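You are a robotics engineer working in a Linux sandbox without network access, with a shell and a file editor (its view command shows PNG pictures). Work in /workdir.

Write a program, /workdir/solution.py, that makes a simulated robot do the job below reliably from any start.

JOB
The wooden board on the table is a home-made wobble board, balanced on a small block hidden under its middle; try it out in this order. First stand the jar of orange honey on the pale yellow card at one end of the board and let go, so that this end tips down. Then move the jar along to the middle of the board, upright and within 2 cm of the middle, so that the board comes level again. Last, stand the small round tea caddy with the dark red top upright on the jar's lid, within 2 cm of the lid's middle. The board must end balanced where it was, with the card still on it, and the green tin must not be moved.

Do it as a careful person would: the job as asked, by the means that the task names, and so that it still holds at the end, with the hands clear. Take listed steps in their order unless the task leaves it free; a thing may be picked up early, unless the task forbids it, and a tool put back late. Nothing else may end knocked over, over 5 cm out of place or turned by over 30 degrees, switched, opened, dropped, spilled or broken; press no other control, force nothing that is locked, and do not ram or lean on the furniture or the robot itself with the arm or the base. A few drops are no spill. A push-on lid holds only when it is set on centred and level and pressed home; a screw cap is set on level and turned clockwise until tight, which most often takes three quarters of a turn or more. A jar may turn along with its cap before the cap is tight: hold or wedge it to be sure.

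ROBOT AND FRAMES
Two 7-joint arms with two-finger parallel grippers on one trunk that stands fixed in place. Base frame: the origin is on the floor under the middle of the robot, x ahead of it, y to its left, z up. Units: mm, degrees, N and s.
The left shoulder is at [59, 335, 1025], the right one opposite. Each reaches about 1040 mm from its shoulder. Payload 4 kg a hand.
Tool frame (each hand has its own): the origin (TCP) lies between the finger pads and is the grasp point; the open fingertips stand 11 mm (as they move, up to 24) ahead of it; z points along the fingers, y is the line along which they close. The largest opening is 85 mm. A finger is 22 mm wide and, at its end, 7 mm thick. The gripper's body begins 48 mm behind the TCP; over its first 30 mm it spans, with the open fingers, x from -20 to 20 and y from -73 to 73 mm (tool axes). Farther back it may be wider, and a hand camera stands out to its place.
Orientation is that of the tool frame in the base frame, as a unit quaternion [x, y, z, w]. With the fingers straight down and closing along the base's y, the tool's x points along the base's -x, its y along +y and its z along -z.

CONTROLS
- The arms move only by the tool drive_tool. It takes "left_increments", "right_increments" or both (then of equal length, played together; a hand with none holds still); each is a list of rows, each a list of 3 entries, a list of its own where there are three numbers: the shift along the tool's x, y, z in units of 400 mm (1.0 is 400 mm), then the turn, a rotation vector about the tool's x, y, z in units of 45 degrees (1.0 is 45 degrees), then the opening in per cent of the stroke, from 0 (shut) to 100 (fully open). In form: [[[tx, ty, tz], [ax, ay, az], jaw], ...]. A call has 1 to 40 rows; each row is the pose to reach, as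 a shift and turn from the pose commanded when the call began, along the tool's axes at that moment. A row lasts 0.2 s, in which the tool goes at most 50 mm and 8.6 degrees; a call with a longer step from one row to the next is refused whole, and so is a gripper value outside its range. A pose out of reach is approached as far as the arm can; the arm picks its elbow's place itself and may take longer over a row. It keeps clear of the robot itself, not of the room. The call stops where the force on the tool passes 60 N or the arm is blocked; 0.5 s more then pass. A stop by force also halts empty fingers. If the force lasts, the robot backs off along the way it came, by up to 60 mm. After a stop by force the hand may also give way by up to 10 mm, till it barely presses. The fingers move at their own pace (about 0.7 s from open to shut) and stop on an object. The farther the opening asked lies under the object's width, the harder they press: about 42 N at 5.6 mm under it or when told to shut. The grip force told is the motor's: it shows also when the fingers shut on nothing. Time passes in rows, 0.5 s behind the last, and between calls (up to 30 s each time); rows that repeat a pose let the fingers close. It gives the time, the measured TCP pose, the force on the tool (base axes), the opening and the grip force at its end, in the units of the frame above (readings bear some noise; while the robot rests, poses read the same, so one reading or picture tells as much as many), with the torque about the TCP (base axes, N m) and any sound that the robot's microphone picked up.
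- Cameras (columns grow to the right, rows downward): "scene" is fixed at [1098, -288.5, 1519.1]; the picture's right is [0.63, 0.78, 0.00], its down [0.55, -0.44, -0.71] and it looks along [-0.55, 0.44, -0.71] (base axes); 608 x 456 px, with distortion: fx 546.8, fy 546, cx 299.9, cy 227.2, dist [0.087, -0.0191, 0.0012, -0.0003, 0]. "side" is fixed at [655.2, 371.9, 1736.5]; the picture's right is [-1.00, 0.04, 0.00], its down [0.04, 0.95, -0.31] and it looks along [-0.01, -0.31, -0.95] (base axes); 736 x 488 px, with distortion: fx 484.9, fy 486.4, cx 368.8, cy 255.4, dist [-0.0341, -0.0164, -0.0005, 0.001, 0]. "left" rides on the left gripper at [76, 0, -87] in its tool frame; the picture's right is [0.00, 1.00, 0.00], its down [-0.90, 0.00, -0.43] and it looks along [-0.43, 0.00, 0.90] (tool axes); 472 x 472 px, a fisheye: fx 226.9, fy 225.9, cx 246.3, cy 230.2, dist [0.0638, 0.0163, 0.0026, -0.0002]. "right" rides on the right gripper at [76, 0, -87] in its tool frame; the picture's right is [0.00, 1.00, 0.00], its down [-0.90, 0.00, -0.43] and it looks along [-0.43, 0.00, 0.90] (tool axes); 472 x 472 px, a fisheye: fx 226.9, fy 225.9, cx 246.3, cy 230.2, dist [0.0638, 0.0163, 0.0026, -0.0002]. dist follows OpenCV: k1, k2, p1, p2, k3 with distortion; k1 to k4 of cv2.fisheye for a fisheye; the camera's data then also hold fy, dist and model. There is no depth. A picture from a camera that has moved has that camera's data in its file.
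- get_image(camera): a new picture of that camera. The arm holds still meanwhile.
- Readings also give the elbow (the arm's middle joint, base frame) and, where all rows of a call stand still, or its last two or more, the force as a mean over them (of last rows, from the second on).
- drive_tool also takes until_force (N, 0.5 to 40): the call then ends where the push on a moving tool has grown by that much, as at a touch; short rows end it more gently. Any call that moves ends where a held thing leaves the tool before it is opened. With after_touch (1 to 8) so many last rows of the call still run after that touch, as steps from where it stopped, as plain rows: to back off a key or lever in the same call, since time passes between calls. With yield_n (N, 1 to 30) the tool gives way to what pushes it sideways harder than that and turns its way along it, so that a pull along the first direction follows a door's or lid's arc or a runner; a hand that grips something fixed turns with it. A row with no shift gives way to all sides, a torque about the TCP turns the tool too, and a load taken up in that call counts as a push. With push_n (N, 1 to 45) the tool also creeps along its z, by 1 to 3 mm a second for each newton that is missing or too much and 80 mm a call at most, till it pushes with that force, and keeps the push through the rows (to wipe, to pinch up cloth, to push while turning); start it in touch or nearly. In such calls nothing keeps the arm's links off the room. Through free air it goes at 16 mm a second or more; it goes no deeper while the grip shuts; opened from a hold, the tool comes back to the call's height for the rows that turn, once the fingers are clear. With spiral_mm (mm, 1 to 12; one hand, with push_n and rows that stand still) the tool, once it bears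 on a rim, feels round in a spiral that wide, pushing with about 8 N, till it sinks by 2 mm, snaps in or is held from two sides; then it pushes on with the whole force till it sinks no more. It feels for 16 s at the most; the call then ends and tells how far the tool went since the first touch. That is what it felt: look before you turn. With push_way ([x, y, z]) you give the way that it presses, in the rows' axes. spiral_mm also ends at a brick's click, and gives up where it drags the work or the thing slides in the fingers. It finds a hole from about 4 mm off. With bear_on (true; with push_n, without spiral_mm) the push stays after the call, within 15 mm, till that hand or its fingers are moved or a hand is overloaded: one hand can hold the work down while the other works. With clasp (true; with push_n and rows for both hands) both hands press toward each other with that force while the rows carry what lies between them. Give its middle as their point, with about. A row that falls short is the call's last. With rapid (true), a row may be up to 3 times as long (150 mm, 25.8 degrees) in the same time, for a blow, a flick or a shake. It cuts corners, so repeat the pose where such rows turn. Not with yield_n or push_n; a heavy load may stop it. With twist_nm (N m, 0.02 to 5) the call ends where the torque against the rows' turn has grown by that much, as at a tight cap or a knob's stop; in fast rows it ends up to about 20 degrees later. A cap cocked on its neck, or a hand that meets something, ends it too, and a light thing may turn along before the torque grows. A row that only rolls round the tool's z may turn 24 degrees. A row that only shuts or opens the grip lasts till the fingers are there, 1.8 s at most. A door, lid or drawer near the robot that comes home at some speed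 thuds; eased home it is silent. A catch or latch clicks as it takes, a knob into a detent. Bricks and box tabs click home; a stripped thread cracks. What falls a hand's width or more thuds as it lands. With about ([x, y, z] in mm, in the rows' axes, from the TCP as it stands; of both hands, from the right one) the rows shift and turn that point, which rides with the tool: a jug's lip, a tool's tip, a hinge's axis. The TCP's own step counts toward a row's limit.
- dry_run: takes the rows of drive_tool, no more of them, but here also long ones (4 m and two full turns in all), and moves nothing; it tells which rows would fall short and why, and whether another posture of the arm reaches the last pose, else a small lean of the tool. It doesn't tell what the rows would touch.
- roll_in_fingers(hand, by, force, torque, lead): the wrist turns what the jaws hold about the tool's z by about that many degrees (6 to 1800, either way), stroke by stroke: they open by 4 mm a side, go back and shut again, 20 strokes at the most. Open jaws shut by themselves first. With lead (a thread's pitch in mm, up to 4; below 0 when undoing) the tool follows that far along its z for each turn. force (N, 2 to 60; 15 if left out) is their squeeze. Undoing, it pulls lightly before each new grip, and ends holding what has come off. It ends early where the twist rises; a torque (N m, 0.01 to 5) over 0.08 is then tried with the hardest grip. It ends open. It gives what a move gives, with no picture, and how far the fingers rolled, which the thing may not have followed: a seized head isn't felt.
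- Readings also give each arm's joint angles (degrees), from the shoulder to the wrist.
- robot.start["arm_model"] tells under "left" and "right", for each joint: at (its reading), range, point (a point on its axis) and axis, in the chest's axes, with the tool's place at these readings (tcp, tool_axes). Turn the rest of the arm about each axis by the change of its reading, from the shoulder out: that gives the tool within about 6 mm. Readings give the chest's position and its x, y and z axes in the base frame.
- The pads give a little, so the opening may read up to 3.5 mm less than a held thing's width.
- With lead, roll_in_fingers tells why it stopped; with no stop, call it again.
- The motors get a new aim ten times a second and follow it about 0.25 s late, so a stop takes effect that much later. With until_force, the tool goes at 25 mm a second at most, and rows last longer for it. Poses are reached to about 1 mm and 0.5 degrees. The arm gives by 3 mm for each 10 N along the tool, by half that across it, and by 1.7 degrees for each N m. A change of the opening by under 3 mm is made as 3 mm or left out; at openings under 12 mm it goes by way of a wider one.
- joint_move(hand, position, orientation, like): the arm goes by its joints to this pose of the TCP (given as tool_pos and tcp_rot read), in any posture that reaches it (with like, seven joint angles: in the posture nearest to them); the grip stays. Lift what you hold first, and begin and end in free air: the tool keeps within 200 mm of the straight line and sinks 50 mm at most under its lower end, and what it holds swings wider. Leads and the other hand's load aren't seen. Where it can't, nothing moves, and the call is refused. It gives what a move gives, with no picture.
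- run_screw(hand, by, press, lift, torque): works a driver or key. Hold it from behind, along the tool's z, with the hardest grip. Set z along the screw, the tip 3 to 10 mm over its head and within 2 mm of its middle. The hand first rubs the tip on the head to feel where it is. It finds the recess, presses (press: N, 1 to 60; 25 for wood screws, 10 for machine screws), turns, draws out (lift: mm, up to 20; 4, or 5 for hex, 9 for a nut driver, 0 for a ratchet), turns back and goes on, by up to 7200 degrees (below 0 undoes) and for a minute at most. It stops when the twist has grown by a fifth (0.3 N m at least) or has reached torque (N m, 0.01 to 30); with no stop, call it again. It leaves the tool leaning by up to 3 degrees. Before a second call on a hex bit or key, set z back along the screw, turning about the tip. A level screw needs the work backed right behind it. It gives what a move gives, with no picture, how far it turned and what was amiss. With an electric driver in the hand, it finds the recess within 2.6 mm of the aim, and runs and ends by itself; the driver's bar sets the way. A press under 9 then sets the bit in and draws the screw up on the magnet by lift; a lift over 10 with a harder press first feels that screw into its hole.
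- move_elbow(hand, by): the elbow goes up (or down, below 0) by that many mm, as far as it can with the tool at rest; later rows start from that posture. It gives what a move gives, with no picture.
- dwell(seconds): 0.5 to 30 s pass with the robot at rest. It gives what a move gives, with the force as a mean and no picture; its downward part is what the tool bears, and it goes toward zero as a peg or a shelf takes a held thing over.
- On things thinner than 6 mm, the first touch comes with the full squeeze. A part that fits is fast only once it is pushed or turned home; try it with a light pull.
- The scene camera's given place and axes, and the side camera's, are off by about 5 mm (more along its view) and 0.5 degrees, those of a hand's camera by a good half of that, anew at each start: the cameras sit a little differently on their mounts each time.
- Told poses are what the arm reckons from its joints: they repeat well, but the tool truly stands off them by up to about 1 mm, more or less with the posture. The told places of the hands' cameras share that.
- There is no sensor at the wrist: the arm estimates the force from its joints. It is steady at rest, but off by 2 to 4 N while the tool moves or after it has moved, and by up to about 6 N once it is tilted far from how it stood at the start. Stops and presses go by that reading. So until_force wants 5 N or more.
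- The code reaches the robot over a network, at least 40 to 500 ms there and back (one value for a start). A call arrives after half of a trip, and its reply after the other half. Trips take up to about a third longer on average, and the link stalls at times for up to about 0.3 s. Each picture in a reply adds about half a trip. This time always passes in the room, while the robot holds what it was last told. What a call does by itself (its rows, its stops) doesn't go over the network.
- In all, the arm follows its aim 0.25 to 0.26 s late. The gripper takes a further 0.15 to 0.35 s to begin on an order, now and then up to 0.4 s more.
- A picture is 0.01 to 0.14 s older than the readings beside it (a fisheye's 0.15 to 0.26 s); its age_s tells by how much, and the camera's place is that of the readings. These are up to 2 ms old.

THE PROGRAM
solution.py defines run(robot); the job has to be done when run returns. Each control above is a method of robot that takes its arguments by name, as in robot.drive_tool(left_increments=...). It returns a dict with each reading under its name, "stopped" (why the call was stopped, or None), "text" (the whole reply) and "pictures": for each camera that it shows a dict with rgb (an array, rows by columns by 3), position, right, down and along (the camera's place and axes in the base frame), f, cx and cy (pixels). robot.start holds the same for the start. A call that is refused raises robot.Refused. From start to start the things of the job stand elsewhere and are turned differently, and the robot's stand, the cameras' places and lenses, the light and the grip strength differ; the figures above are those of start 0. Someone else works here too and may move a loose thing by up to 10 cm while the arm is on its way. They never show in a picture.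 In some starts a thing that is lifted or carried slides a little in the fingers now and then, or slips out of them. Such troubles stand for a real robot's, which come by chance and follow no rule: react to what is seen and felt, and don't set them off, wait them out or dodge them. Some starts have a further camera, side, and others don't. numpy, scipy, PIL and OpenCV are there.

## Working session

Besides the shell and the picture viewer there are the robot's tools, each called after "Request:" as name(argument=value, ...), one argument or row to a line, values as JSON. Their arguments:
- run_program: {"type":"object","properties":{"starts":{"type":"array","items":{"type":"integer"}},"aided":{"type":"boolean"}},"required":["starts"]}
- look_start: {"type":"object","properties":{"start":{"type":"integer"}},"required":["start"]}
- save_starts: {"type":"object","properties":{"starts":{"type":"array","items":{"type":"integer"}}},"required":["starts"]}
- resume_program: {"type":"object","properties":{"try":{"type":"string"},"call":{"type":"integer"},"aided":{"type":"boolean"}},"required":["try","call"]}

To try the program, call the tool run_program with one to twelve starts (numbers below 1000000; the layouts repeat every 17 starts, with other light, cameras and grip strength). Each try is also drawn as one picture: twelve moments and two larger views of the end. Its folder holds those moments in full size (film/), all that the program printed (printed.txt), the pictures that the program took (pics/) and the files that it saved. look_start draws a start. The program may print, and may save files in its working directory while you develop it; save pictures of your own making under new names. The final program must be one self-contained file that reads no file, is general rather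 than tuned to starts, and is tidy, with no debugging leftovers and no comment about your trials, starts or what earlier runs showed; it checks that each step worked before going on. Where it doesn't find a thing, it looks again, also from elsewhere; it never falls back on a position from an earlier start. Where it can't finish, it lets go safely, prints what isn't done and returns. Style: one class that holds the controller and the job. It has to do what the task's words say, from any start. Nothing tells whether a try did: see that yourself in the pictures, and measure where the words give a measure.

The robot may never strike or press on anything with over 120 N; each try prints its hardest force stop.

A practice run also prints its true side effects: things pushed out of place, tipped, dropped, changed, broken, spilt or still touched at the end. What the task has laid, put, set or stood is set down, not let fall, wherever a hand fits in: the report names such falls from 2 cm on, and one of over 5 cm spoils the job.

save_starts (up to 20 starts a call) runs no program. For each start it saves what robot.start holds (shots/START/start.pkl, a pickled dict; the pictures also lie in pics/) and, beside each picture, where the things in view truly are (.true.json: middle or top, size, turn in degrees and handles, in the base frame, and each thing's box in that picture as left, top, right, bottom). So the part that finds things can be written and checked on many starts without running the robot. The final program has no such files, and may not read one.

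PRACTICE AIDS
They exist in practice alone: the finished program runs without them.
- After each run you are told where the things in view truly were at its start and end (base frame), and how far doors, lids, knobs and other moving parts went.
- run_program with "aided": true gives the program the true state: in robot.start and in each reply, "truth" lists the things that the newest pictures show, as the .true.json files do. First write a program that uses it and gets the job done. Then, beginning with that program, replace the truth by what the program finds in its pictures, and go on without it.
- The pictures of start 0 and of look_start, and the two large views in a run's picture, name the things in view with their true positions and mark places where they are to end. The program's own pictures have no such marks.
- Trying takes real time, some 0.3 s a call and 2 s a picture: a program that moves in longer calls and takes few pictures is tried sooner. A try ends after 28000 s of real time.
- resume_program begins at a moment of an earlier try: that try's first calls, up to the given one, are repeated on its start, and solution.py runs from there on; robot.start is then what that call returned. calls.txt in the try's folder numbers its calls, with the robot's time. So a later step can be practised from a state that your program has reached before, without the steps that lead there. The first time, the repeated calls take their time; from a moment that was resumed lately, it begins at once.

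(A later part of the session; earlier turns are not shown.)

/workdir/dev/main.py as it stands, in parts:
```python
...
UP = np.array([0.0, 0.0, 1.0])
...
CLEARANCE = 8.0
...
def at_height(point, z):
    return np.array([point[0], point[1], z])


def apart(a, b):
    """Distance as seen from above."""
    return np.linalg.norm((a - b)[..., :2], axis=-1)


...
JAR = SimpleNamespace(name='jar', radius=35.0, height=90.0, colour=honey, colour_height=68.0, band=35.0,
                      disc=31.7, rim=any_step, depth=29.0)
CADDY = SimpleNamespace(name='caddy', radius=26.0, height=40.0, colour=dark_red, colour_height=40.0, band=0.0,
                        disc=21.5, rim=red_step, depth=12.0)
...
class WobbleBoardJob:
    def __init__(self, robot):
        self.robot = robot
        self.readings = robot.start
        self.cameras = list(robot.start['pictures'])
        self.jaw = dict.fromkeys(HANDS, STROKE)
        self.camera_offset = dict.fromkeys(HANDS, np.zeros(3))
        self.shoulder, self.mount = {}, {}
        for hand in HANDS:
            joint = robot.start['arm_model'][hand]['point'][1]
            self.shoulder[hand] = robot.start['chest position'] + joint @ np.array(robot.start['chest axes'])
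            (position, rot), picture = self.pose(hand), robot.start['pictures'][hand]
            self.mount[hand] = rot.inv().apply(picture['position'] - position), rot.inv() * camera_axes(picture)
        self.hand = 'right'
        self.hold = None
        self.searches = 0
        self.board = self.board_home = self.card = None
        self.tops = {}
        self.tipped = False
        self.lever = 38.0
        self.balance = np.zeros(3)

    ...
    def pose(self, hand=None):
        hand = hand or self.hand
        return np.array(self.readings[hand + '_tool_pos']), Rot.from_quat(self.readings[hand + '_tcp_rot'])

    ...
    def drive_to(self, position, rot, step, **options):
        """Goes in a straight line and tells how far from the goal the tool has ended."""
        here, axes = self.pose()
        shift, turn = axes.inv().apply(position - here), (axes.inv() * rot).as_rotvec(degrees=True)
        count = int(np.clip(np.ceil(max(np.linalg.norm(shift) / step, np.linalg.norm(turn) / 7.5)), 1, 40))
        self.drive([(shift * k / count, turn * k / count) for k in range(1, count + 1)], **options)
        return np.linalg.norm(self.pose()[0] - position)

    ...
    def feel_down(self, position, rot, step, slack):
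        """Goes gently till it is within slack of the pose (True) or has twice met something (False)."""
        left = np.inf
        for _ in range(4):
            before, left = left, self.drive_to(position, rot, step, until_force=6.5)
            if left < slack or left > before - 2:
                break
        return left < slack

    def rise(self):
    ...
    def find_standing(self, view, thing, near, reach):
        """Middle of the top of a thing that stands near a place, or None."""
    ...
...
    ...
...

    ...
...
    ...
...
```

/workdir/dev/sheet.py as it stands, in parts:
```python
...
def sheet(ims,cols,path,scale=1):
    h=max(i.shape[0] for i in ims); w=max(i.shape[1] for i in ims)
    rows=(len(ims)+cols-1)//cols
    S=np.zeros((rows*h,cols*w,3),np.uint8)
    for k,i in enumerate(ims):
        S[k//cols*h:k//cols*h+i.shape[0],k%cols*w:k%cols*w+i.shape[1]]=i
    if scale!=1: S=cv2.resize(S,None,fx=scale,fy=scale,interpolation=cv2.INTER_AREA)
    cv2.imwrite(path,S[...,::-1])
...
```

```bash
    # ---- planning

    def gaps(self, points, but):
        """How far points are from the board, the table and the things but one."""
        local = self.on_board(points)
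        outside = np.linalg.norm(np.maximum(np.abs(local[..., :2]) - BOARD_HALF, 0), axis=-1)
        gap = np.minimum(np.maximum(outside, 3 * local[..., 2]), 3 * (points[..., 2] - TABLE))
        for thing in (JAR, CADDY, TIN):
            if thing is not but and thing.name in self.tops:
                top = self.tops[thing.name]
                gap = np.minimum(gap, np.maximum(apart(points, top) - thing.radius, points[..., 2] - top[2]))
        return gap

    def awkwardness(self, thing, hand, rot, tools):
        """How far the tool at these places is out of reach or too near to other things."""
        wrist = np.linalg.norm(tools - WRIST_BEHIND * rot.apply(UP) - self.shoulder[hand], axis=-1)
        strain = np.max(np.abs(wrist - np.clip(wrist, *WRIST_RANGE)))
        crowding = np.clip(20 - self.gaps(tools[:, None] + rot.apply(HAND_HULL), thing), 0, None)
        return 3 * strain + np.max(np.sum(crowding ** 2, 1)) / 20

    def choose_grip(self, thing, foot):
        """Hand and hand frame that suit both taking the thing and standing it at foot."""
        ends = [self.tops[thing.name] - thing.depth * UP, foot + (thing.height - thing.depth) * UP]
        tools = np.array(ends + [at_height(end, TRAVEL_HEIGHT) for end in ends])
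        choices = []
        for hand, swing, tilt in product(HANDS, range(-60, 61, 10), (30, 36, 42, 48)):
            rot = hand_frame(np.mean([self.heading(hand, end) for end in ends]) + swing, tilt)
            effort = 0.1 * abs(swing) + 0.5 * tilt + 0.1 * apart(ends[0], self.shoulder[hand])
            choices.append((self.awkwardness(thing, hand, rot, tools) + effort, hand, rot))
        return min(choices, key=lambda choice: choice[0])[1:]

    def choose_gate(self, thing, start, goal):
        """The place beside the board to which a thing is carried low, to be lifted there."""
        middle, rot = self.level_board()
        if np.all(np.abs(self.on_board(start)[:2]) < BOARD_HALF + thing.radius + 12):
            return start
        corners = [[1, 1], [-1, 1], [-1, -1], [1, -1], [1, 1]] * (BOARD_HALF + thing.radius + 14)
        rim = np.concatenate([line(a, b, 15) for a, b in zip(corners, corners[1:])])
        angles = np.radians(np.arange(0, 360, 20))
        body = np.c_[thing.radius * np.cos(angles), thing.radius * np.sin(angles), 0 * angles]

        def cost(gate):
            low = line(start, gate, 15)
            high = line(at_height(gate, goal[2]), goal, 15)
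            feet = np.r_[low + CLEARANCE * UP, high + 2 * CLEARANCE * UP]
            rub = np.clip(12 - self.gaps(feet[:, None] + body, thing).min(), 0, None)
            tools = feet + (thing.height - thing.depth) * UP
            return (apart(start, gate) + 3 * apart(gate, goal) + 100 * rub
                    + 10 * self.awkwardness(thing, self.hand, self.hold.frame, tools))

        return min([start, *(at_height(middle + rot.apply([*point, 0]), TABLE) for point in rim)], key=cost)

    def card_spot(self):
        """The place on the card (board axes) that is nearest its middle and tips that end, not the side."""
        middle, rot = self.card
        spots = grid(np.zeros(3), BOARD_HALF - JAR.radius - 3, 1.0).reshape(-1, 3)
        lever = spots[:, 1] * np.copysign(1, middle[1])
        spots = spots[(lever >= self.lever) & (np.abs(spots[:, 0]) <= lever / 2)]
        return spots[np.argmin(np.sum((rot.inv().apply(spots - middle)[:, :2] / CARD_HALF) ** 2, 1))]

    # ---- handling

    def reach_round(self, thing, foot):
        """Brings the open fingers round a thing that may be moved meanwhile; gives the hand frame and its lean."""
        for _ in range(8):
            if thing.name not in self.tops:
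                self.search(thing.name, lambda views: self.tops.get(thing.name))
            hand, frame = self.choose_grip(thing, foot)
            self.use(hand)
            top = self.tops.pop(thing.name)
            self.travel(at_height(top, TRAVEL_HEIGHT), frame)
            seen = self.find_standing(self.look(), thing, top, 130)
            if seen is None:
                self.searches += 1
                continue
            if apart(seen, top) > 25:
                continue
            lean = self.support(thing, seen)[1]
            rot, axis = lean * frame, lean.apply(UP)
            self.move(seen + 35 * axis, rot)
            top = self.find_standing(self.look(), thing, seen, 60)
            if top is None or apart(top, seen) > 5:
                continue
            if self.feel_down(top - thing.depth * axis, rot, 4.0, 4.0):
                seen = self.find_standing(self.look(), thing, top, 30)
                if seen is not None and apart(seen, top) < 4:
                    return frame, lean
            self.move(top + 35 * axis, rot, 15.0)
        raise RuntimeError(f'the fingers could not be brought round the {thing.name}')

    def pick(self, thing, foot):
        """Grips a thing in a way that suits standing it at foot; gives the place of its own foot."""
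        frame, lean = self.reach_round(thing, foot)
        top = self.tops[thing.name]
        start = top - thing.height * lean.apply(UP)
        position, rot = self.pose()
        self.hold = SimpleNamespace(thing=thing, frame=frame, lean=lean, top=rot.inv().apply(top - position),
                                    refuge=(start, lean))
        self.set_jaw(2 * thing.radius - 14)
        self.check_hold()
        return start

    def is_gripping(self):
        return self.opening() > self.jaw[self.hand] + 3

    def check_hold(self):
        """Measures where the thing sits in the fingers; gives the view and how far it has slid down in all."""
        hold = self.hold
        if not self.is_gripping():
            raise RuntimeError(f'the {hold.thing.name} is not in the fingers')
        view = self.look()
        position, rot = view['tool']
        expected = position + rot.apply(hold.top)
        top = self.find_top(view, hold.thing, expected, 25, expected[2] - np.arange(-3, 45, 3), hold.lean)
        if top is None:
            raise RuntimeError(f'the {hold.thing.name} sits askew in the fingers')
        hold.top = rot.inv().apply(top - position)
        self.tops[hold.thing.name] = top
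        return view, hold.thing.depth - (top - position)[2]

    def tool_for(self, foot, lean):
        """The tool's pose that has the held thing stand at foot."""
        rot = lean * self.hold.frame
        return foot + self.hold.thing.height * lean.apply(UP) - rot.apply(self.hold.top), rot

    def held_foot(self):
        position, rot = self.pose()
        return position + rot.apply(self.hold.top) - self.hold.thing.height * self.hold.lean.apply(UP)

    def carry_to(self, foot, step=40.0, may_slide=np.inf):
        """Carries the thing upright to foot, making up for a slide in the fingers; gives the view from there."""
        for _ in range(3):
            self.move(*self.tool_for(foot, LEVEL), step)
            self.hold.lean = LEVEL
            view, slid = self.check_hold()
            if slid > may_slide:
                raise RuntimeError(f'the {self.hold.thing.name} has slid in the fingers')
            if self.held_foot()[2] > foot[2] - 3.5:
                return view
            step = 4.0
        raise RuntimeError(f'the {self.hold.thing.name} keeps sliding in the fingers')

    def bring_beside_board(self, thing, goal, height):
        """Takes a thing, carries it low to the board's edge and lifts it to a height; gives its foot and the view."""
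        start = self.pick(thing, goal)
        gate = self.choose_gate(thing, start, goal)
        if start[2] > TABLE + CLEARANCE:
            view = self.carry_to(at_height(start, BOARD_TOP + CLEARANCE), 3.0)
        else:
            view = self.carry_to(start + CLEARANCE * UP, 4.0, may_slide=12)
        if gate is not start:
            self.hold.refuge = None
            view = self.carry_to(gate + CLEARANCE * UP, may_slide=12)
            self.hold.refuge = gate, LEVEL
        if self.held_foot()[2] < height - 4:
            view = self.carry_to(at_height(gate, height), may_slide=12)
        return at_height(gate, height), view

    def set_down(self, foot, lean):
        """Lowers the thing till it stands, opens the fingers and draws them off along its axis."""
        thing, axis = self.hold.thing, lean.apply(UP)
        position, rot = self.tool_for(foot - 4 * UP, lean)
        if self.pose()[0][2] > position[2]:
            self.feel_down(position, rot, 2.0, 6.0)
        self.tops[thing.name] = foot + thing.height * axis
        self.set_jaw(STROKE)
        self.hold = None
        position, rot = self.pose()
        self.move(position + (thing.depth + 30) * axis, rot, 20.0)

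    def let_go(self):
        """After a mishap: stands what is still held in a safe place, or takes the empty fingers away."""
        if self.hold is not None and self.is_gripping():
            here = self.held_foot()
            foot, lean = self.hold.refuge or (at_height(here, TABLE), LEVEL)
            if apart(here, foot) > 5:
                self.drive_to(*self.tool_for(at_height(foot, here[2] + 3), self.hold.lean), 15.0)
            if self.is_gripping():
                self.set_down(foot, lean)
        if self.hold is not None:
            self.hold = None
            position, rot = self.pose()
            self.drive_to(position + 50 * UP, rot, 15.0)
            self.set_jaw(STROKE)

    # ---- the job

    def stand_jar(self, spot, board):
        """Stands the jar on a spot of the board (board axes), which then lies as given."""
        middle, rot = self.level_board()
        goal = middle + rot.apply(spot)
        start, _ = self.bring_beside_board(JAR, goal, BOARD_TOP + CLEARANCE)
        for foot in line(start, goal + CLEARANCE * UP, 20.0):
            beside = np.any(np.abs(self.on_board(foot)[:2]) > BOARD_HALF)
            self.carry_to(foot, 10.0, may_slide=25 if beside else np.inf)
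        self.set_down(board[0] + board[1].apply(spot), lean_of(board[1]))

    def stand_caddy(self):
        lid = self.tops[JAR.name]
        _, view = self.bring_beside_board(CADDY, lid, lid[2] + 2 * CLEARANCE)
        seen = self.find_standing(view, JAR, lid, 60)
        if seen is not None and apart(seen, lid) > 10:
            raise RuntimeError('the jar has been moved')
        self.carry_to(lid + 2 * CLEARANCE * UP)
        self.set_down(lid, LEVEL)

    def next_step(self):
        """Inspects the board and gives what is still to do as words and an action, or None."""
        view = self.view_board()
        middle, rot = self.board
        slope = np.degrees(rot.inv().apply(UP)[:2])
        level = np.linalg.norm(slope) < 2.5
        if self.board_home is None:
            self.board_home = self.level_board()
        caddy = self.find_standing(view, CADDY, middle, 200)
        if caddy is not None and caddy[2] > BOARD_TOP + JAR.height:
            if level and apart(caddy, self.tops[JAR.name]) < 10:
                return None
            return 'the caddy is not in the middle of the lid', self.stand_caddy
        lid = self.find_standing(view, JAR, middle, 200)
        jar = np.full(2, np.inf) if lid is None else self.on_board(lid)[:2]
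        if not self.tipped:
            if self.card is None or np.any(np.abs(jar) > BOARD_HALF):
                self.card = find_card(view, middle, rot)
            if self.card is None:
                raise RuntimeError('the card is not to be seen on the board')
            spot = self.card_spot()
            end = np.sign(spot[1])
            on_spot = np.linalg.norm(jar - spot[:2]) < 12
            self.tipped = on_spot and -end * slope[1] > 4
            if not self.tipped:
                self.lever = min(self.lever + 10 * on_spot, 80)
                return ('the jar has not tipped the board from the card',
                        lambda: self.stand_jar(self.card_spot(), self.tipped_board(end)))
        centred = np.linalg.norm(jar - self.balance[:2]) < 8
        if centred and level:
            return 'the caddy is not on the jar', self.stand_caddy
        if centred:
            self.balance[:2] = 10 * slope / np.linalg.norm(slope)
        return ('the jar does not balance the board in its middle',
                lambda: self.stand_jar(self.balance, self.level_board()))

    def work(self):
        """Does step after step, each again if it went wrong; gives what is left undone, or None."""
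        undone = 'nothing has been moved'
        for attempt in range(ATTEMPTS + 1):
            try:
                step = self.next_step()
                if step is None:
                    return None
                undone, action = step
                if attempt < ATTEMPTS:
                    action()
            except (RuntimeError, self.robot.Refused) as trouble:
                print(f'Trouble: {trouble}.')
                self.let_go()
        return undone

    def run(self):
        try:
            self.turn_cameras_up()
            undone = self.work()
            self.go_to_lookout()
        except (RuntimeError, self.robot.Refused) as trouble:
            undone = trouble
        print(f'Not done: {undone}.' if undone else 'Done.')


def run(robot):
    WobbleBoardJob(robot).run()
E
cat > dev/tail.py <<'E'


# ---- practice only
import json as _json, traceback as _tb
np.set_printoptions(precision=1, suppress=True, linewidth=200)
class Logged(WobbleBoardJob):
    out = None; T = {}; pics = []
    def say(s, *a):
        if s.out is None: Logged.out = open('out.txt', 'w')
        print('%6.1f' % s.readings['clock'], *a, file=s.out, flush=True)
    def note(s, r):
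        for o in r.get('truth') or []:
            k = [k for k in ('jar', 'card', 'board', 'caddy', 'tin') if k in o['name']]
            if k: s.T[k[0]] = o
    def true_top(s, name):
        o = s.T.get(name)
        return None if o is None else np.array(o['centre']) + UP * o['size'][2] / 2
    def drive(s, steps, **o):
        super().drive(steps, **o); s.note(s.readings); h = s.hand
        who = [f.name for f in _tb.extract_stack()[:-1] if f.name not in ('drive_to', 'drive', 'move')][-1]
        s.say(h[0], who, s.pose()[0], 'w', s.opening(), s.readings[h + '_grip_force'], 'F', s.readings[h + '_force'], (s.readings['stopped'] or '')[:24])
    def look(s, camera=None):
        get = s.robot.get_image
        class R:
            def __getattr__(_, k): return getattr(real, k)
            def get_image(_, **k):
                r = get(**k); s.note(r); return r
        real = s.robot; s.robot = R()
        try: v = super().look(camera)
        finally: s.robot = real
        s.pics.append(dict(cam=camera or s.hand, tag=_tb.extract_stack()[-2].name, truth=dict(s.T), off=s.camera_offset.get(camera or s.hand, np.zeros(3)).tolist(), st={k: x for k, x in s.readings.items() if k.startswith(('left', 'right'))}))
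        _json.dump(s.pics, open('log.json', 'w')); return v
    def find_top(s, view, thing, *a):
        top = super().find_top(view, thing, *a); t = s.true_top(thing.name)
        if top is not None or (t is not None and apart(t, a[0]) < a[1]):
            s.say('    see#%d' % len(s.pics), thing.name, top, '' if top is None or t is None else 'err %s tilt %s' % (top - t, s.T[thing.name]['tilt']), 'true %s' % t if top is None else '')
        return top
    def check_hold(s):
        v, slid = super().check_hold()
        if slid > 3.5: s.say('    SLID %.1f' % slid)
        return v, slid
    def view_board(s):
        v = super().view_board(); t = s.T.get('board')
        s.say('BOARD', s.board[0], s.board[1].as_rotvec(degrees=True), t and (t['centre'], t['yaw'], t['tilt'])); return v
    def next_step(s):
        r = super().next_step(); s.say('NEXT', r and r[0], {k: (o['centre'], o['tilt']) for k, o in s.T.items() if k in ('jar', 'caddy', 'card')}); return r
    def choose_grip(s, *a):
        h, r = super().choose_grip(*a); s.say('    grip', h, r.as_euler('xyz', degrees=True)[1:]); return h, r
    def let_go(s):
        import sys; s.say('TROUBLE', sys.exc_info()[1]); super().let_go()
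def run(robot):
    Logged(robot).run()
E
cat > dev/mk.sh <<'E'
#!/bin/bash
cd /workdir; if [ "$1" = dev ]; then cat dev/main.py dev/tail.py > solution.py; else cp dev/main.py solution.py; fi; python -m py_compile solution.py && echo ok; rm -rf __pycache__
E
chmod +x dev/mk.sh; dev/mk.sh dev
python - <<'E'
import sys; sys.path.insert(0,'/workdir/dev'); import os; os.chdir('/workdir')
from main import *; from base import frame; from data import shot
print((hand_frame(20,30).inv()*frame(20,30)).magnitude())
for s in (0,3,5,110):
    d,T=shot(s); print(d['chest position'],d['chest axes'],type(d['pictures']['left']['position']),d['arm_model']['right']['point'][1],d['arm_model']['right']['tool_axes'])
E
sed -i 's/^from vis import \*/from main import */' dev/e1.py
python - <<'E'
import sys; sys.path.insert(0,'/workdir/dev'); import os; os.chdir('/workdir')
from main import *; from data import shot,loadpic; import data
np.set_printoptions(precision=2,suppress=True)
O=[]
for s in range(1,13):
  for l in data.run(f'runs/004_start{s}'):
    h=l['cam']
    if h in HANDS and l['tag']=='survey':
        v=make_view(loadpic(l['file'])); R=camera_axes(v)*Rot.from_matrix(np.array([[0,1,0],[-.9026,0,-.4305],[-.4305,0,.9026]]).T).inv(); p=v['position']-R.apply([76.3,0,-86.7])
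        O.append(finger_offset(v,p,R,l['st'][h+'_gripper_width']))
print(np.array(O).T, np.mean(O,0), np.std(O,0))
E
```

```text
ok
1.1616172636829687e-16
[-0.1, -0.0, 1024.7] [[1.0, -0.0004, 0.0], [0.0004, 1.0, 0.0], [0.0, 0.0, 1.0]] <class 'numpy.ndarray'> [60.3, -335.4, 0.0] [[-1.0, 0.0006, -0.0008], [0.0006, 1.0, -0.0003], [0.0008, -0.0003, -1.0]]
[-0.1, 0.2, 1024.8] [[1.0, -0.0004, 0.0], [0.0004, 1.0, 0.0], [0.0, 0.0, 1.0]] <class 'numpy.ndarray'> [56.4, -334.0, 0.0] [[-1.0, -0.0004, 0.0], [-0.0004, 1.0, 0.0], [0.0, -0.0001, -1.0]]
[-0.1, -0.2, 1024.6] [[1.0, -0.0004, 0.0], [0.0004, 1.0, 0.0], [0.0, 0.0, 1.0]] <class 'numpy.ndarray'> [56.7, -334.2, 0.0] [[-1.0, -0.0001, 0.0012], [-0.0001, 1.0, 0.0015], [-0.0012, 0.0015, -1.0]]
[-0.0, -0.1, 1024.8] [[1.0, -0.0004, 0.0], [0.0004, 1.0, 0.0], [0.0, 0.0, 1.0]] <class 'numpy.ndarray'> [57.1, -334.5, 0.0] [[-1.0, 0.0022, -0.0021], [0.0022, 1.0, 0.0], [0.0021, 0.0, -1.0]]
[[-2.   -2.75  0.25  1.   -1.25 -0.25 -3.5  -1.5  -1.75 -1.    0.   -3.25
  -0.75 -1.5   1.25  2.25 -3.25  2.75 -2.75 -4.5  -2.5  -1.    6.25 -3.75]
 [ 0.5   1.   -2.    2.25  1.25  0.5   1.25  2.25  1.75 -0.75  3.   -0.75
  -3.75  2.25 -3.75  0.   -0.25 -0.75 -2.5   0.   -0.5  -0.75  1.   -0.75]
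 [ 0.25 -3.75 -6.25 -3.5   0.   -4.75 -2.25  0.75  0.5   3.5   2.    0.25
   0.   -1.5  -1.25 -4.75  5.75 -1.    0.25  0.75  2.5  -1.   -3.75  2.75]] [-0.98  0.02 -0.6 ] [2.38 1.76 2.82]
```

Request:
run_program(
  starts=[1,3],
  aided=true,
)

```text
start 1: the program ran to its end; ended at 136 s after 100 calls; force stops 0; side effects: none; picture: runs/008_start1/film.png
truly, at the start (base frame, mm): sealed jar of orchard honey middle [586.0, -272.0, 795.0], turned -130.0 degrees; time card 11 middle [772.0, -25.0, 778.0], turned 132.0 degrees; bread board middle [780.0, 0.0, 771.0], turned 180.0 degrees; caddy of black tea middle [533.0, 47.0, 770.0], turned 79.0 degrees
truly, at the end (base frame, mm): sealed jar of orchard honey middle [779.0, 0.0, 824.0], turned -131.0 degrees; time card 11 middle [772.0, -25.0, 778.0], turned 132.0 degrees; bread board middle [781.0, 0.0, 771.0], turned 179.0 degrees; caddy of black tea middle [778.0, -1.0, 889.0], turned 78.0 degrees; tin of peas middle [950.0, -361.0, 805.0], turned 180.0 degrees
Done.

start 3: the program ran to its end; ended at 149 s after 117 calls; force stops 0; side effects: none; picture: runs/008_start3/film.png
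truly, at the start (base frame, mm): sealed jar of orchard honey middle [800.0, -233.0, 795.0], turned -14.0 degrees; time card 11 middle [763.0, 64.0, 778.0], turned 65.0 degrees; bread board middle [780.0, 100.0, 771.0], turned 180.0 degrees; caddy of black tea middle [887.0, 294.0, 770.0], turned -135.0 degrees
truly, at the end (base frame, mm): sealed jar of orchard honey middle [779.0, 105.0, 824.0], turned -16.0 degrees; time card 11 middle [764.0, 66.0, 778.0], turned 65.0 degrees; bread board middle [782.0, 102.0, 771.0], turned 179.0 degrees; caddy of black tea middle [781.0, 106.0, 889.0], turned -135.0 degrees
Trouble: the jar has been moved.
Done.
```

```bash
cd /workdir; cat runs/008_start3/out.txt | sed 's/  */ /g' | cut -c1-200
```

```text
 3.0 l turn_cameras_up [494.8 224.2 997.4] w 85.2 0.0 F [-1.8, 0.0, -1.2] 
 6.2 l travel [ 619.9 339. 1000.7] w 85.2 0.2 F [-1.6, 0.4, -2.2] 
 9.5 r turn_cameras_up [ 312. -570.6 1088.3] w 85.2 0.0 F [1.7, 0.1, -0.2] 
 13.5 r travel [ 620. -341.4 998.6] w 85.2 0.0 F [3.2, -1.8, -0.6] 
 17.3 l travel [696.4 128.9 970.5] w 85.2 0.0 F [-1.5, -0.4, -0.8] 
 17.3 BOARD [778.7 98.8 777.4] [ 0.4 -0.8 -0.2] ([780.0, 100.0, 771.0], 180.0, 0)
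 17.3 see#7 caddy [889.4 294.3 786.2] err [ 2.4 0.3 -3.8] tilt 0 
 17.3 NEXT the jar has not tipped the board from the card {'jar': ([800.0, -233.0, 795.0], 0), 'card': ([763.0, 64.0, 778.0], 0), 'caddy': ([887.0, 294.0, 770.0], 0)}
 17.3 grip right [-30. 18.7]
 20.6 l travel [ 621.4 338.3 1000.1] w 85.2 0.1 F [-1.2, 0.9, -1.0] 
 22.4 r travel [ 794.7 -227.7 959.6] w 85.2 0.0 F [2.0, 0.2, -2.1] 
 22.4 see#8 jar [ 798.2 -233.3 836.4] err [-1.8 -0.3 -3.6] tilt 0 
 24.1 r reach_round [ 797.9 -233.2 875.8] w 85.2 0.1 F [2.9, -0.5, -0.3] 
 24.1 see#9 jar [ 798. -233.8 837.3] err [-2. -0.8 -2.7] tilt 0 
 28.4 r feel_down [ 798.6 -234.2 810.7] w 85.2 0.1 F [2.3, -1.4, 0.1] 
 28.4 see#10 jar [ 799.3 -233.2 840.4] err [-0.7 -0.2 0.4] tilt 0 
 31.0 r set_jaw [ 799. -233.5 810.9] w 67.6 24.9 F [1.8, -1.4, 1.8] 
 31.0 see#11 jar [ 800.1 -232.6 840.2] err [-0.9 0.4 0.2] tilt 0 
 32.4 r carry_to [ 797.3 -233. 815.6] w 67.6 24.7 F [2.9, 0.0, -4.5] 
 32.4 see#12 jar [ 798.2 -232.2 845.3] err [-0.8 -0.2 0.3] tilt 0 
 34.0 r carry_to [771.1 -80.4 820.5] w 67.6 24.4 F [2.5, -1.5, -5.1] 
 34.0 see#13 jar [772.1 -78.9 850.7] err [0.1 0.1 0.7] tilt 0 
 35.1 r carry_to [768. -79.6 843.2] w 67.6 24.7 F [2.4, -0.2, -5.3] 
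 35.1 see#14 jar [769.7 -79. 874.4] err [-0.3 -0. 0.4] tilt 0 
 36.4 r carry_to [769.8 -62.9 848.2] w 67.6 25.1 F [2.2, -1.6, -5.3] 
 36.4 see#15 jar [770.7 -62. 878.1] err [-0.3 0. 1.1] tilt 0 
 38.4 r carry_to [767.6 -44.3 846.9] w 67.6 25.0 F [1.6, -0.8, -5.6] 
 38.4 see#16 jar [768.8 -43.6 877.4] err [-0.2 0.4 1.4] tilt 0 
 39.7 r carry_to [765.9 -27.2 845.3] w 67.6 24.1 F [2.3, -0.2, -2.9] 
 39.7 see#17 jar [767.3 -26.8 875.5] err [0.3 0.2 0.5] tilt 0 
 41.0 r carry_to [765.8 -10.3 846.5] w 67.6 24.3 F [3.5, -0.8, -3.4] 
 41.0 see#18 jar [767.2 -9. 876.6] err [0.2 1. 1.6] tilt 1 
 42.3 r carry_to [765. 8.7 844.8] w 67.6 24.9 F [2.0, -1.7, -5.3] 
 42.3 see#19 jar [766. 9.1 874.7] err [-0. 0.1 0.7] tilt 0 
 43.6 r carry_to [763.8 25.4 846.4] w 67.6 24.1 F [2.1, 0.2, -5.1] 
 43.6 see#20 jar [764.9 26. 876.5] err [-0.1 -0. 0.5] tilt 0 
 44.9 r carry_to [762.5 43.9 845.5] w 67.6 24.6 F [1.9, -2.4, -3.4] 
 44.9 see#21 jar [765.6 44.8 878.2] err [1.6 0.8 3.2] tilt 0 
 46.3 r carry_to [761. 59.6 844.2] w 67.6 24.7 F [2.8, -0.6, -4.3] 
 46.3 see#22 jar [762.3 60.1 874.6] err [0.3 0.1 1.6] tilt 1 
 49.0 r feel_down [761.8 53.7 836. ] w 67.6 25.0 F [1.0, -2.1, 0.0] stopped in row 8 (right 
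 50.7 r feel_down [761.3 53.7 836.1] w 67.6 24.3 F [4.6, -1.4, -1.9] stopped in row 4 (right 
 52.1 r set_jaw [761.5 55.5 835.1] w 85.2 0.0 F [2.6, 0.0, -1.7] 
 53.3 r set_down [761.2 47.8 893.5] w 85.2 0.0 F [2.3, 0.2, -1.3] 
 54.5 r rise [761.4 48.3 960. ] w 85.2 0.2 F [2.6, -0.5, -0.9] 
 56.2 r travel [702.1 52.6 969.3] w 85.2 0.0 F [1.5, -2.3, 0.8] 
 56.2 BOARD [778.7 100.6 778.4] [ 6.5 -1. -0.3] ([781.0, 100.0, 772.0], 180.0, 7)
 56.2 see#23 caddy [890.8 301.4 781.7] err [ 3.8 7.4 -8.3] tilt 0 
 56.2 see#23 jar [760.5 51.7 869.7] err [-2.5 -5.3 4.7] tilt 7 
 56.2 NEXT the jar does not balance the board in its middle {'jar': ([763.0, 57.0, 820.0], 7), 'card': ([764.0, 63.0, 775.0], 7), 'caddy': ([887.0, 294.0, 770.0], 0)}
 56.2 grip left [-30. -20.]
 59.8 r travel [ 618.4 -340.3 1001.8] w 85.2 0.1 F [4.3, -0.9, -1.5] 
 62.9 l travel [761.6 52.8 960.9] w 85.2 0.0 F [-1.7, -0.4, -1.3] 
 62.9 see#24 jar [762. 50.4 866.8] err [-1. -6.6 1.8] tilt 7 
 65.0 l reach_round [762. 46.7 896. ] w 85.2 0.1 F [-1.2, -0.3, -0.8] 
 65.0 see#25 jar [762.2 50.3 865.1] err [-0.8 -6.7 0.1] tilt 7 
 69.8 l feel_down [761.7 53.9 835.2] w 85.2 0.1 F [-2.4, -0.3, -1.4] 
 69.8 see#26 jar [763.3 50.5 865.9] err [ 0.3 -6.5 0.9] tilt 7 
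 72.2 l set_jaw [761.8 53.1 835.2] w 67.6 24.8 F [-2.8, -1.6, 0.9] 
 72.2 see#27 jar [762.8 48. 865.9] err [-0.2 -6. 0.9] tilt 7 
 74.1 l carry_to [762.3 62.5 843.3] w 67.6 25.1 F [-2.4, 0.9, -4.2] 
 74.1 see#28 jar [763.8 60.7 874. ] err [ 0.8 -1.3 1. ] tilt 1 
 75.4 l carry_to [766.9 75.3 846.6] w 67.6 24.6 F [-2.4, -0.5, -4.2] 
 75.4 see#29 jar [768.7 74.1 877.3] err [ 0.7 -0.9 1.3] tilt 1 
 77.5 l carry_to [773. 90.3 845.9] w 67.6 24.9 F [-2.7, -1.2, -4.2] 
 77.5 see#30 jar [774.7 88.4 876.4] err [ 0.7 -0.6 0.4] tilt 1 
 78.8 l carry_to [776.9 102.5 845.5] w 67.6 24.8 F [-2.9, 0.3, -4.6] 
 78.8 see#31 jar [778.3 100.9 876.7] err [ 0.3 -1.1 0.7] tilt 1 
 81.2 l feel_down [776.9 103.6 839.3] w 67.6 24.7 F [-2.6, -0.2, -1.4] stopped in row 7 (left h
 82.8 l set_jaw [776.9 103.6 839.5] w 85.2 0.0 F [-2.7, -0.5, 0.8] 
 84.0 l set_down [776.7 103.3 897.9] w 85.2 0.0 F [-1.7, -0.5, -0.5] 
 85.2 l rise [776.6 103. 960.3] w 85.2 0.1 F [-2.4, -0.5, -0.3] 
 86.5 l travel [693. 128.6 970.3] w 85.2 0.1 F [-1.7, 0.0, 0.0] 
 86.5 BOARD [778.9 100.1 776. ] [ 0.1 -1. -0.6] ([781.0, 101.0, 771.0], 180.0, 0)
 86.5 see#32 caddy [889.8 294.7 783.2] err [ 2.8 0.7 -6.8] tilt 0 
 86.5 see#32 jar [777.5 104.7 870.3] err [-0.5 0.7 1.3] tilt 2 
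 86.5 NEXT the caddy is not on the jar {'jar': ([778.0, 104.0, 824.0], 2), 'card': ([764.0, 65.0, 778.0], 0), 'caddy': ([887.0, 294.0, 770.0], 0)}
 86.5 grip left [-36. -10.4]
 89.4 l travel [885.8 291.9 959.4] w 85.2 0.1 F [-2.2, 0.0, -0.3] 
 89.4 see#33 caddy [886.1 292.9 787.1] err [-0.9 -1.1 -2.9] tilt 0 
 91.9 l reach_round [885.8 292. 824.3] w 85.2 0.0 F [-2.8, 1.1, -0.8] 
 91.9 see#34 caddy [886.1 292.9 790.9] err [-0.9 -1.1 0.9] tilt 0 
 95.1 l feel_down [885.9 293. 778.3] w 85.2 0.0 F [-3.0, 0.7, -0.6] 
 95.1 see#35 caddy [885.9 292.9 791.1] err [-1.1 -1.1 1.1] tilt 0 
 96.9 l set_jaw [886.1 293.3 778.6] w 51.6 24.8 F [-3.6, 0.1, -0.8] 
 96.9 see#36 caddy [886.1 292.6 791.5] err [-0.9 -0.4 1.5] tilt 0 
 98.2 l carry_to [885.4 293.2 784. ] w 51.6 25.2 F [-2.4, 0.0, -1.7] 
 98.2 see#37 caddy [885.3 292.4 797.2] err [-0.7 -0.6 1.2] tilt 0 
 99.5 l carry_to [911. 239.9 786.4] w 51.6 24.4 F [-1.9, 0.6, -1.7] 
 99.5 see#38 caddy [910.6 238.3 798.8] err [-1.4 -0.7 1.8] tilt 0 
 101.2 l carry_to [909.6 239.1 911.7] w 51.6 24.6 F [-2.9, 0.6, -1.7] 
 101.2 see#39 caddy [909.6 238.6 924.2] err [-1.4 -0.4 1.2] tilt 0 
 101.2 see#39 jar [789.3 139.3 835.8] err [ 11.3 35.3 -33.2] tilt 2 
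 101.2 TROUBLE the jar has been moved
 110.1 l feel_down [911.3 239.3 778.3] w 51.6 24.7 F [-3.4, 1.2, 4.3] 
 112.2 l set_jaw [911.2 239.5 778.3] w 85.2 0.1 F [-2.1, 1.5, -1.3] 
 113.4 l set_down [910.5 239.8 814.5] w 85.2 0.0 F [-2.5, 0.5, -1.2] 
 115.5 l rise [910.5 239.7 960.6] w 85.2 0.1 F [-2.8, 0.2, -1.7] 
 118.4 l travel [693.8 127.6 969.5] w 85.2 0.0 F [-2.5, -0.6, -0.4] 
 118.4 BOARD [779.7 99.9 777.1] [ 0.4 -1.1 -0.6] ([781.0, 101.0, 771.0], 180.0, 0)
 118.4 see#40 caddy [915.3 239.6 784.5] err [ 3.3 0.6 -5.5] tilt 0 
 118.4 see#40 jar [778.2 104.7 871. ] err [0.2 0.7 2. ] tilt 2 
 118.4 NEXT the caddy is not on the jar {'jar': ([778.0, 104.0, 824.0], 2), 'card': ([764.0, 65.0, 778.0], 0), 'caddy': ([912.0, 239.0, 770.0], 0)}
 118.4 grip left [-42. -12.1]
 121.8 l travel [912.1 236.1 961.3] w 85.2 0.0 F [-2.9, 0.2, -1.0] 
 121.8 see#41 caddy [910.5 238.3 786.9] err [-1.5 -0.7 -3.1] tilt 0 
 123.8 l reach_round [910.3 237.8 824.5] w 85.2 0.1 F [-2.4, 0.8, -0.3] 
 123.8 see#42 caddy [910.5 239.1 789.7] err [-1.5 0.1 -0.3] tilt 0 
 127.0 l feel_down [910.5 238.4 777.7] w 85.2 0.0 F [-1.5, 1.3, -0.2] 
 127.0 see#43 caddy [910.6 238.8 791.7] err [-1.4 -0.2 1.7] tilt 0 
 129.8 l set_jaw [911.2 239.2 778.5] w 51.6 24.6 F [-2.0, 1.4, 0.8] 
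 129.8 see#44 caddy [910.9 238.4 791.3] err [-1.1 -0.6 1.3] tilt 0 
 131.1 l carry_to [909.9 238.9 784.4] w 51.6 24.4 F [-1.9, 1.2, -1.3] 
 131.1 see#45 caddy [909.9 238.1 797.5] err [-1.1 -0.9 1.5] tilt 0 
 132.3 l carry_to [910.1 181.6 784.9] w 51.6 24.2 F [-2.9, 1.3, -0.3] 
 132.3 see#46 caddy [910. 179.9 797.9] err [-1. -0.1 1.9] tilt 0 
 134.0 l carry_to [910.1 179. 911.9] w 51.6 24.2 F [-2.2, 0.7, -1.7] 
 134.0 see#47 caddy [910.2 178.1 924.3] err [-0.8 0.1 1.3] tilt 0 
 134.0 see#47 jar None true [778. 104. 869.]
 135.8 l carry_to [779.6 105.1 910.9] w 51.6 25.4 F [-1.9, 1.4, -1.2] 
 135.8 see#48 caddy [779.5 103.7 924.1] err [-1.5 -0.3 1.1] tilt 1 
 138.8 l feel_down [779. 103.5 897.7] w 51.6 25.2 F [-1.7, 1.1, 0.0] stopped in row 10 (left 
 140.2 l feel_down [779.1 103.6 897.3] w 51.6 25.6 F [-3.5, -0.5, 4.7] 
 142.3 l set_jaw [779.2 104. 897.3] w 85.2 0.0 F [-2.3, 0.2, -0.8] 
 143.5 l set_down [778.6 105.2 933.4] w 85.2 0.2 F [-2.8, -0.4, -2.0] 
 144.4 l rise [779. 104.9 959.7] w 85.2 0.1 F [-2.4, 0.4, -0.3] 
 145.8 l travel [693.4 127.1 969.6] w 85.2 0.1 F [-2.1, 0.2, 0.1] 
 145.8 BOARD [780.1 101.1 776.6] [-0. -0.9 -0.8] ([782.0, 102.0, 771.0], 179.0, 0)
 145.8 see#49 caddy [780.7 105.3 908.3] err [-0.3 -0.7 -0.7] tilt 2 
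 145.8 NEXT None {'jar': ([779.0, 105.0, 824.0], 2), 'card': ([764.0, 66.0, 778.0], 0), 'caddy': ([781.0, 106.0, 889.0], 2)}
 148.8 l travel [621.3 340.7 999.2] w 85.2 0.0 F [-1.4, 0.4, -1.1] 
```

View /workdir/runs/008_start3/film.png

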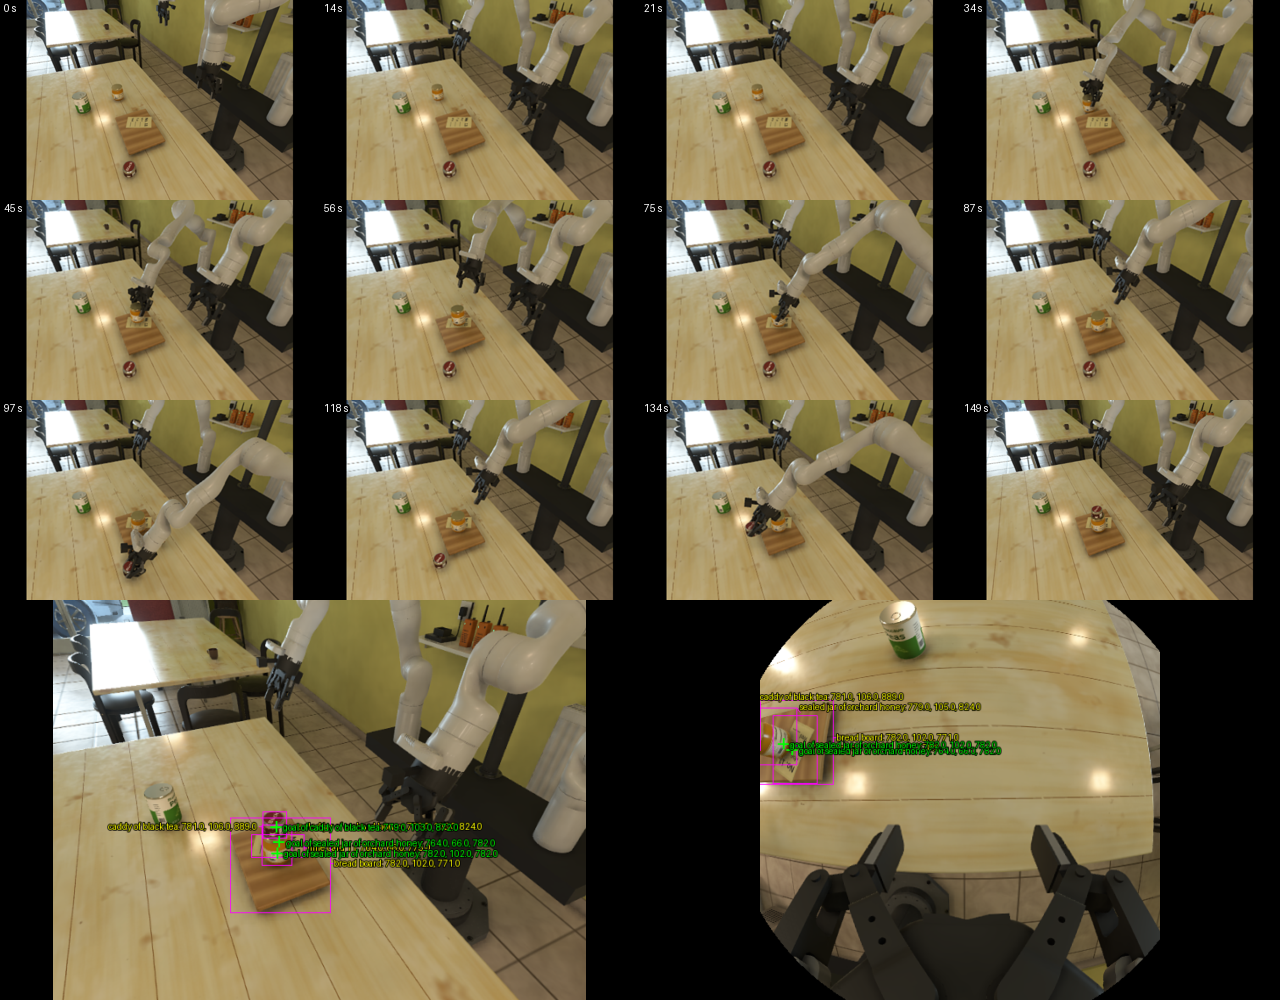

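```bash
cd /workdir; cat > dev/show.py <<'E'
import sys,glob,os; sys.path.insert(0,'dev')
import cv2; from sheet import sheet
d=sys.argv[1]; fs=[f for f in sorted(glob.glob(d+'/pics/*.png')) if not os.path.basename(f).startswith('000_')]
ims=[]
for k in sys.argv[2:]:
    im=cv2.imread(fs[int(k)-1])[...,::-1].copy(); cv2.putText(im,k,(5,25),0,.8,(255,0,0),2); ims.append(im)
sheet(ims,min(4,len(ims)),'dev/v1.png')
E
python dev/show.py runs/008_start3 39 47 32 49
```

```text
(no output)
```

View /workdir/dev/v1.png

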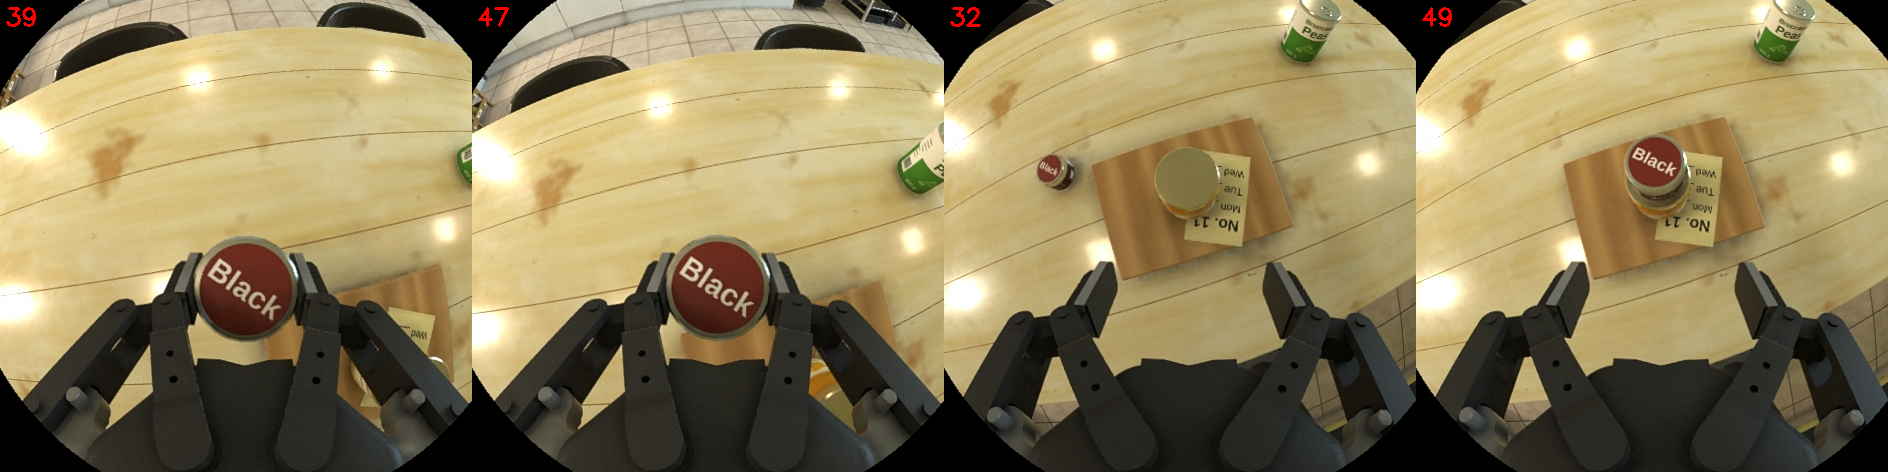

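```bash
cd /workdir; python - <<'E'
import re
p='dev/main.py'; s=open(p).read()
def rep(a,b):
    global s
    assert s.count(a)==1,(s.count(a),a); s=s.replace(a,b)
rep('''        """Goes gently till it is within slack of the pose (True) or has twice met something (False)."""
        left = np.inf
        for _ in range(4):
            before, left = left, self.drive_to(position, rot, step, until_force=6.5)
            if left < slack or left > before - 2:
                break
        return left < slack
''','''        """Goes gently to a pose and tells whether it met something; a stop farther off than slack is tried twice."""
        left = np.inf
        for _ in range(5):
            before, left = left, self.drive_to(position, rot, step, until_force=6.5)
            if left < slack or left > before - 2:
                break
        return bool(self.readings['stopped']) or left > 3
''')
rep('''            if self.feel_down(top - thing.depth * axis, rot, 4.0, 4.0):
                seen''','''            grasp = top - thing.depth * axis
            self.feel_down(grasp, rot, 4.0, 4.0)
            if np.linalg.norm(self.pose()[0] - grasp) < 5:
                seen''')
rep('''        position, rot = self.tool_for(foot - 4 * UP, lean)
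        if self.pose()[0][2] > position[2]:
            self.feel_down(position, rot, 2.0, 6.0)
''','''        position, rot = self.tool_for(foot - 9 * UP, lean)
        self.hold.lean = lean
        if not self.feel_down(position, rot, 2.0, 12.0):
            raise RuntimeError(f'nothing is felt under the {thing.name}')
''')
rep('''        _, view = self.bring_beside_board(CADDY, lid, lid[2] + 2 * CLEARANCE)
        seen = self.find_standing(view, JAR, lid, 60)
        if seen is not None and apart(seen, lid) > 10:
            raise RuntimeError('the jar has been moved')
''','''        self.bring_beside_board(CADDY, lid, lid[2] + 2 * CLEARANCE)
''')
rep('start, _ = self.bring_beside_board','start = self.bring_beside_board')
rep('''to a height; gives its foot and the view."""''','''to a height; gives its foot."""''')
s=s.replace('view = self.carry_to(','self.carry_to(')
rep('return at_height(gate, height), view','return at_height(gate, height)')
rep('''a slide in the fingers; gives the view from there."""''','''a slide in the fingers."""''')
rep('view, slid = self.check_hold()','slid = self.check_hold()')
rep('''                return view
            step = 4.0''','''                return
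            step = 4.0''')
rep('gives the view and how far it has slid','gives how far it has slid')
rep('return view, hold.thing.depth','return hold.thing.depth')
rep('self.lever = 38.0','self.lever = 34.0')
rep('<= lever / 2)','<= 0.6 * lever)')
rep('''0.1 * apart(ends[0], self.shoulder[hand])
''','''0.1 * apart(ends[0], self.shoulder[hand])
            effort += 8 * (hand != self.hand)
''')
open(p,'w').write(s)
p='dev/tail.py'; s=open(p).read()
rep('v, slid = super().check_hold()','slid = super().check_hold()'); rep('return v, slid','return slid')
rep("return None if o is None else np.array(o['centre']) + UP * o['size'][2] / 2","return None if o is None else np.array(o['centre']) + UP * o['size'][2] / 2")
open(p,'w').write(s)
E
dev/mk.sh dev
```

```text
ok
```

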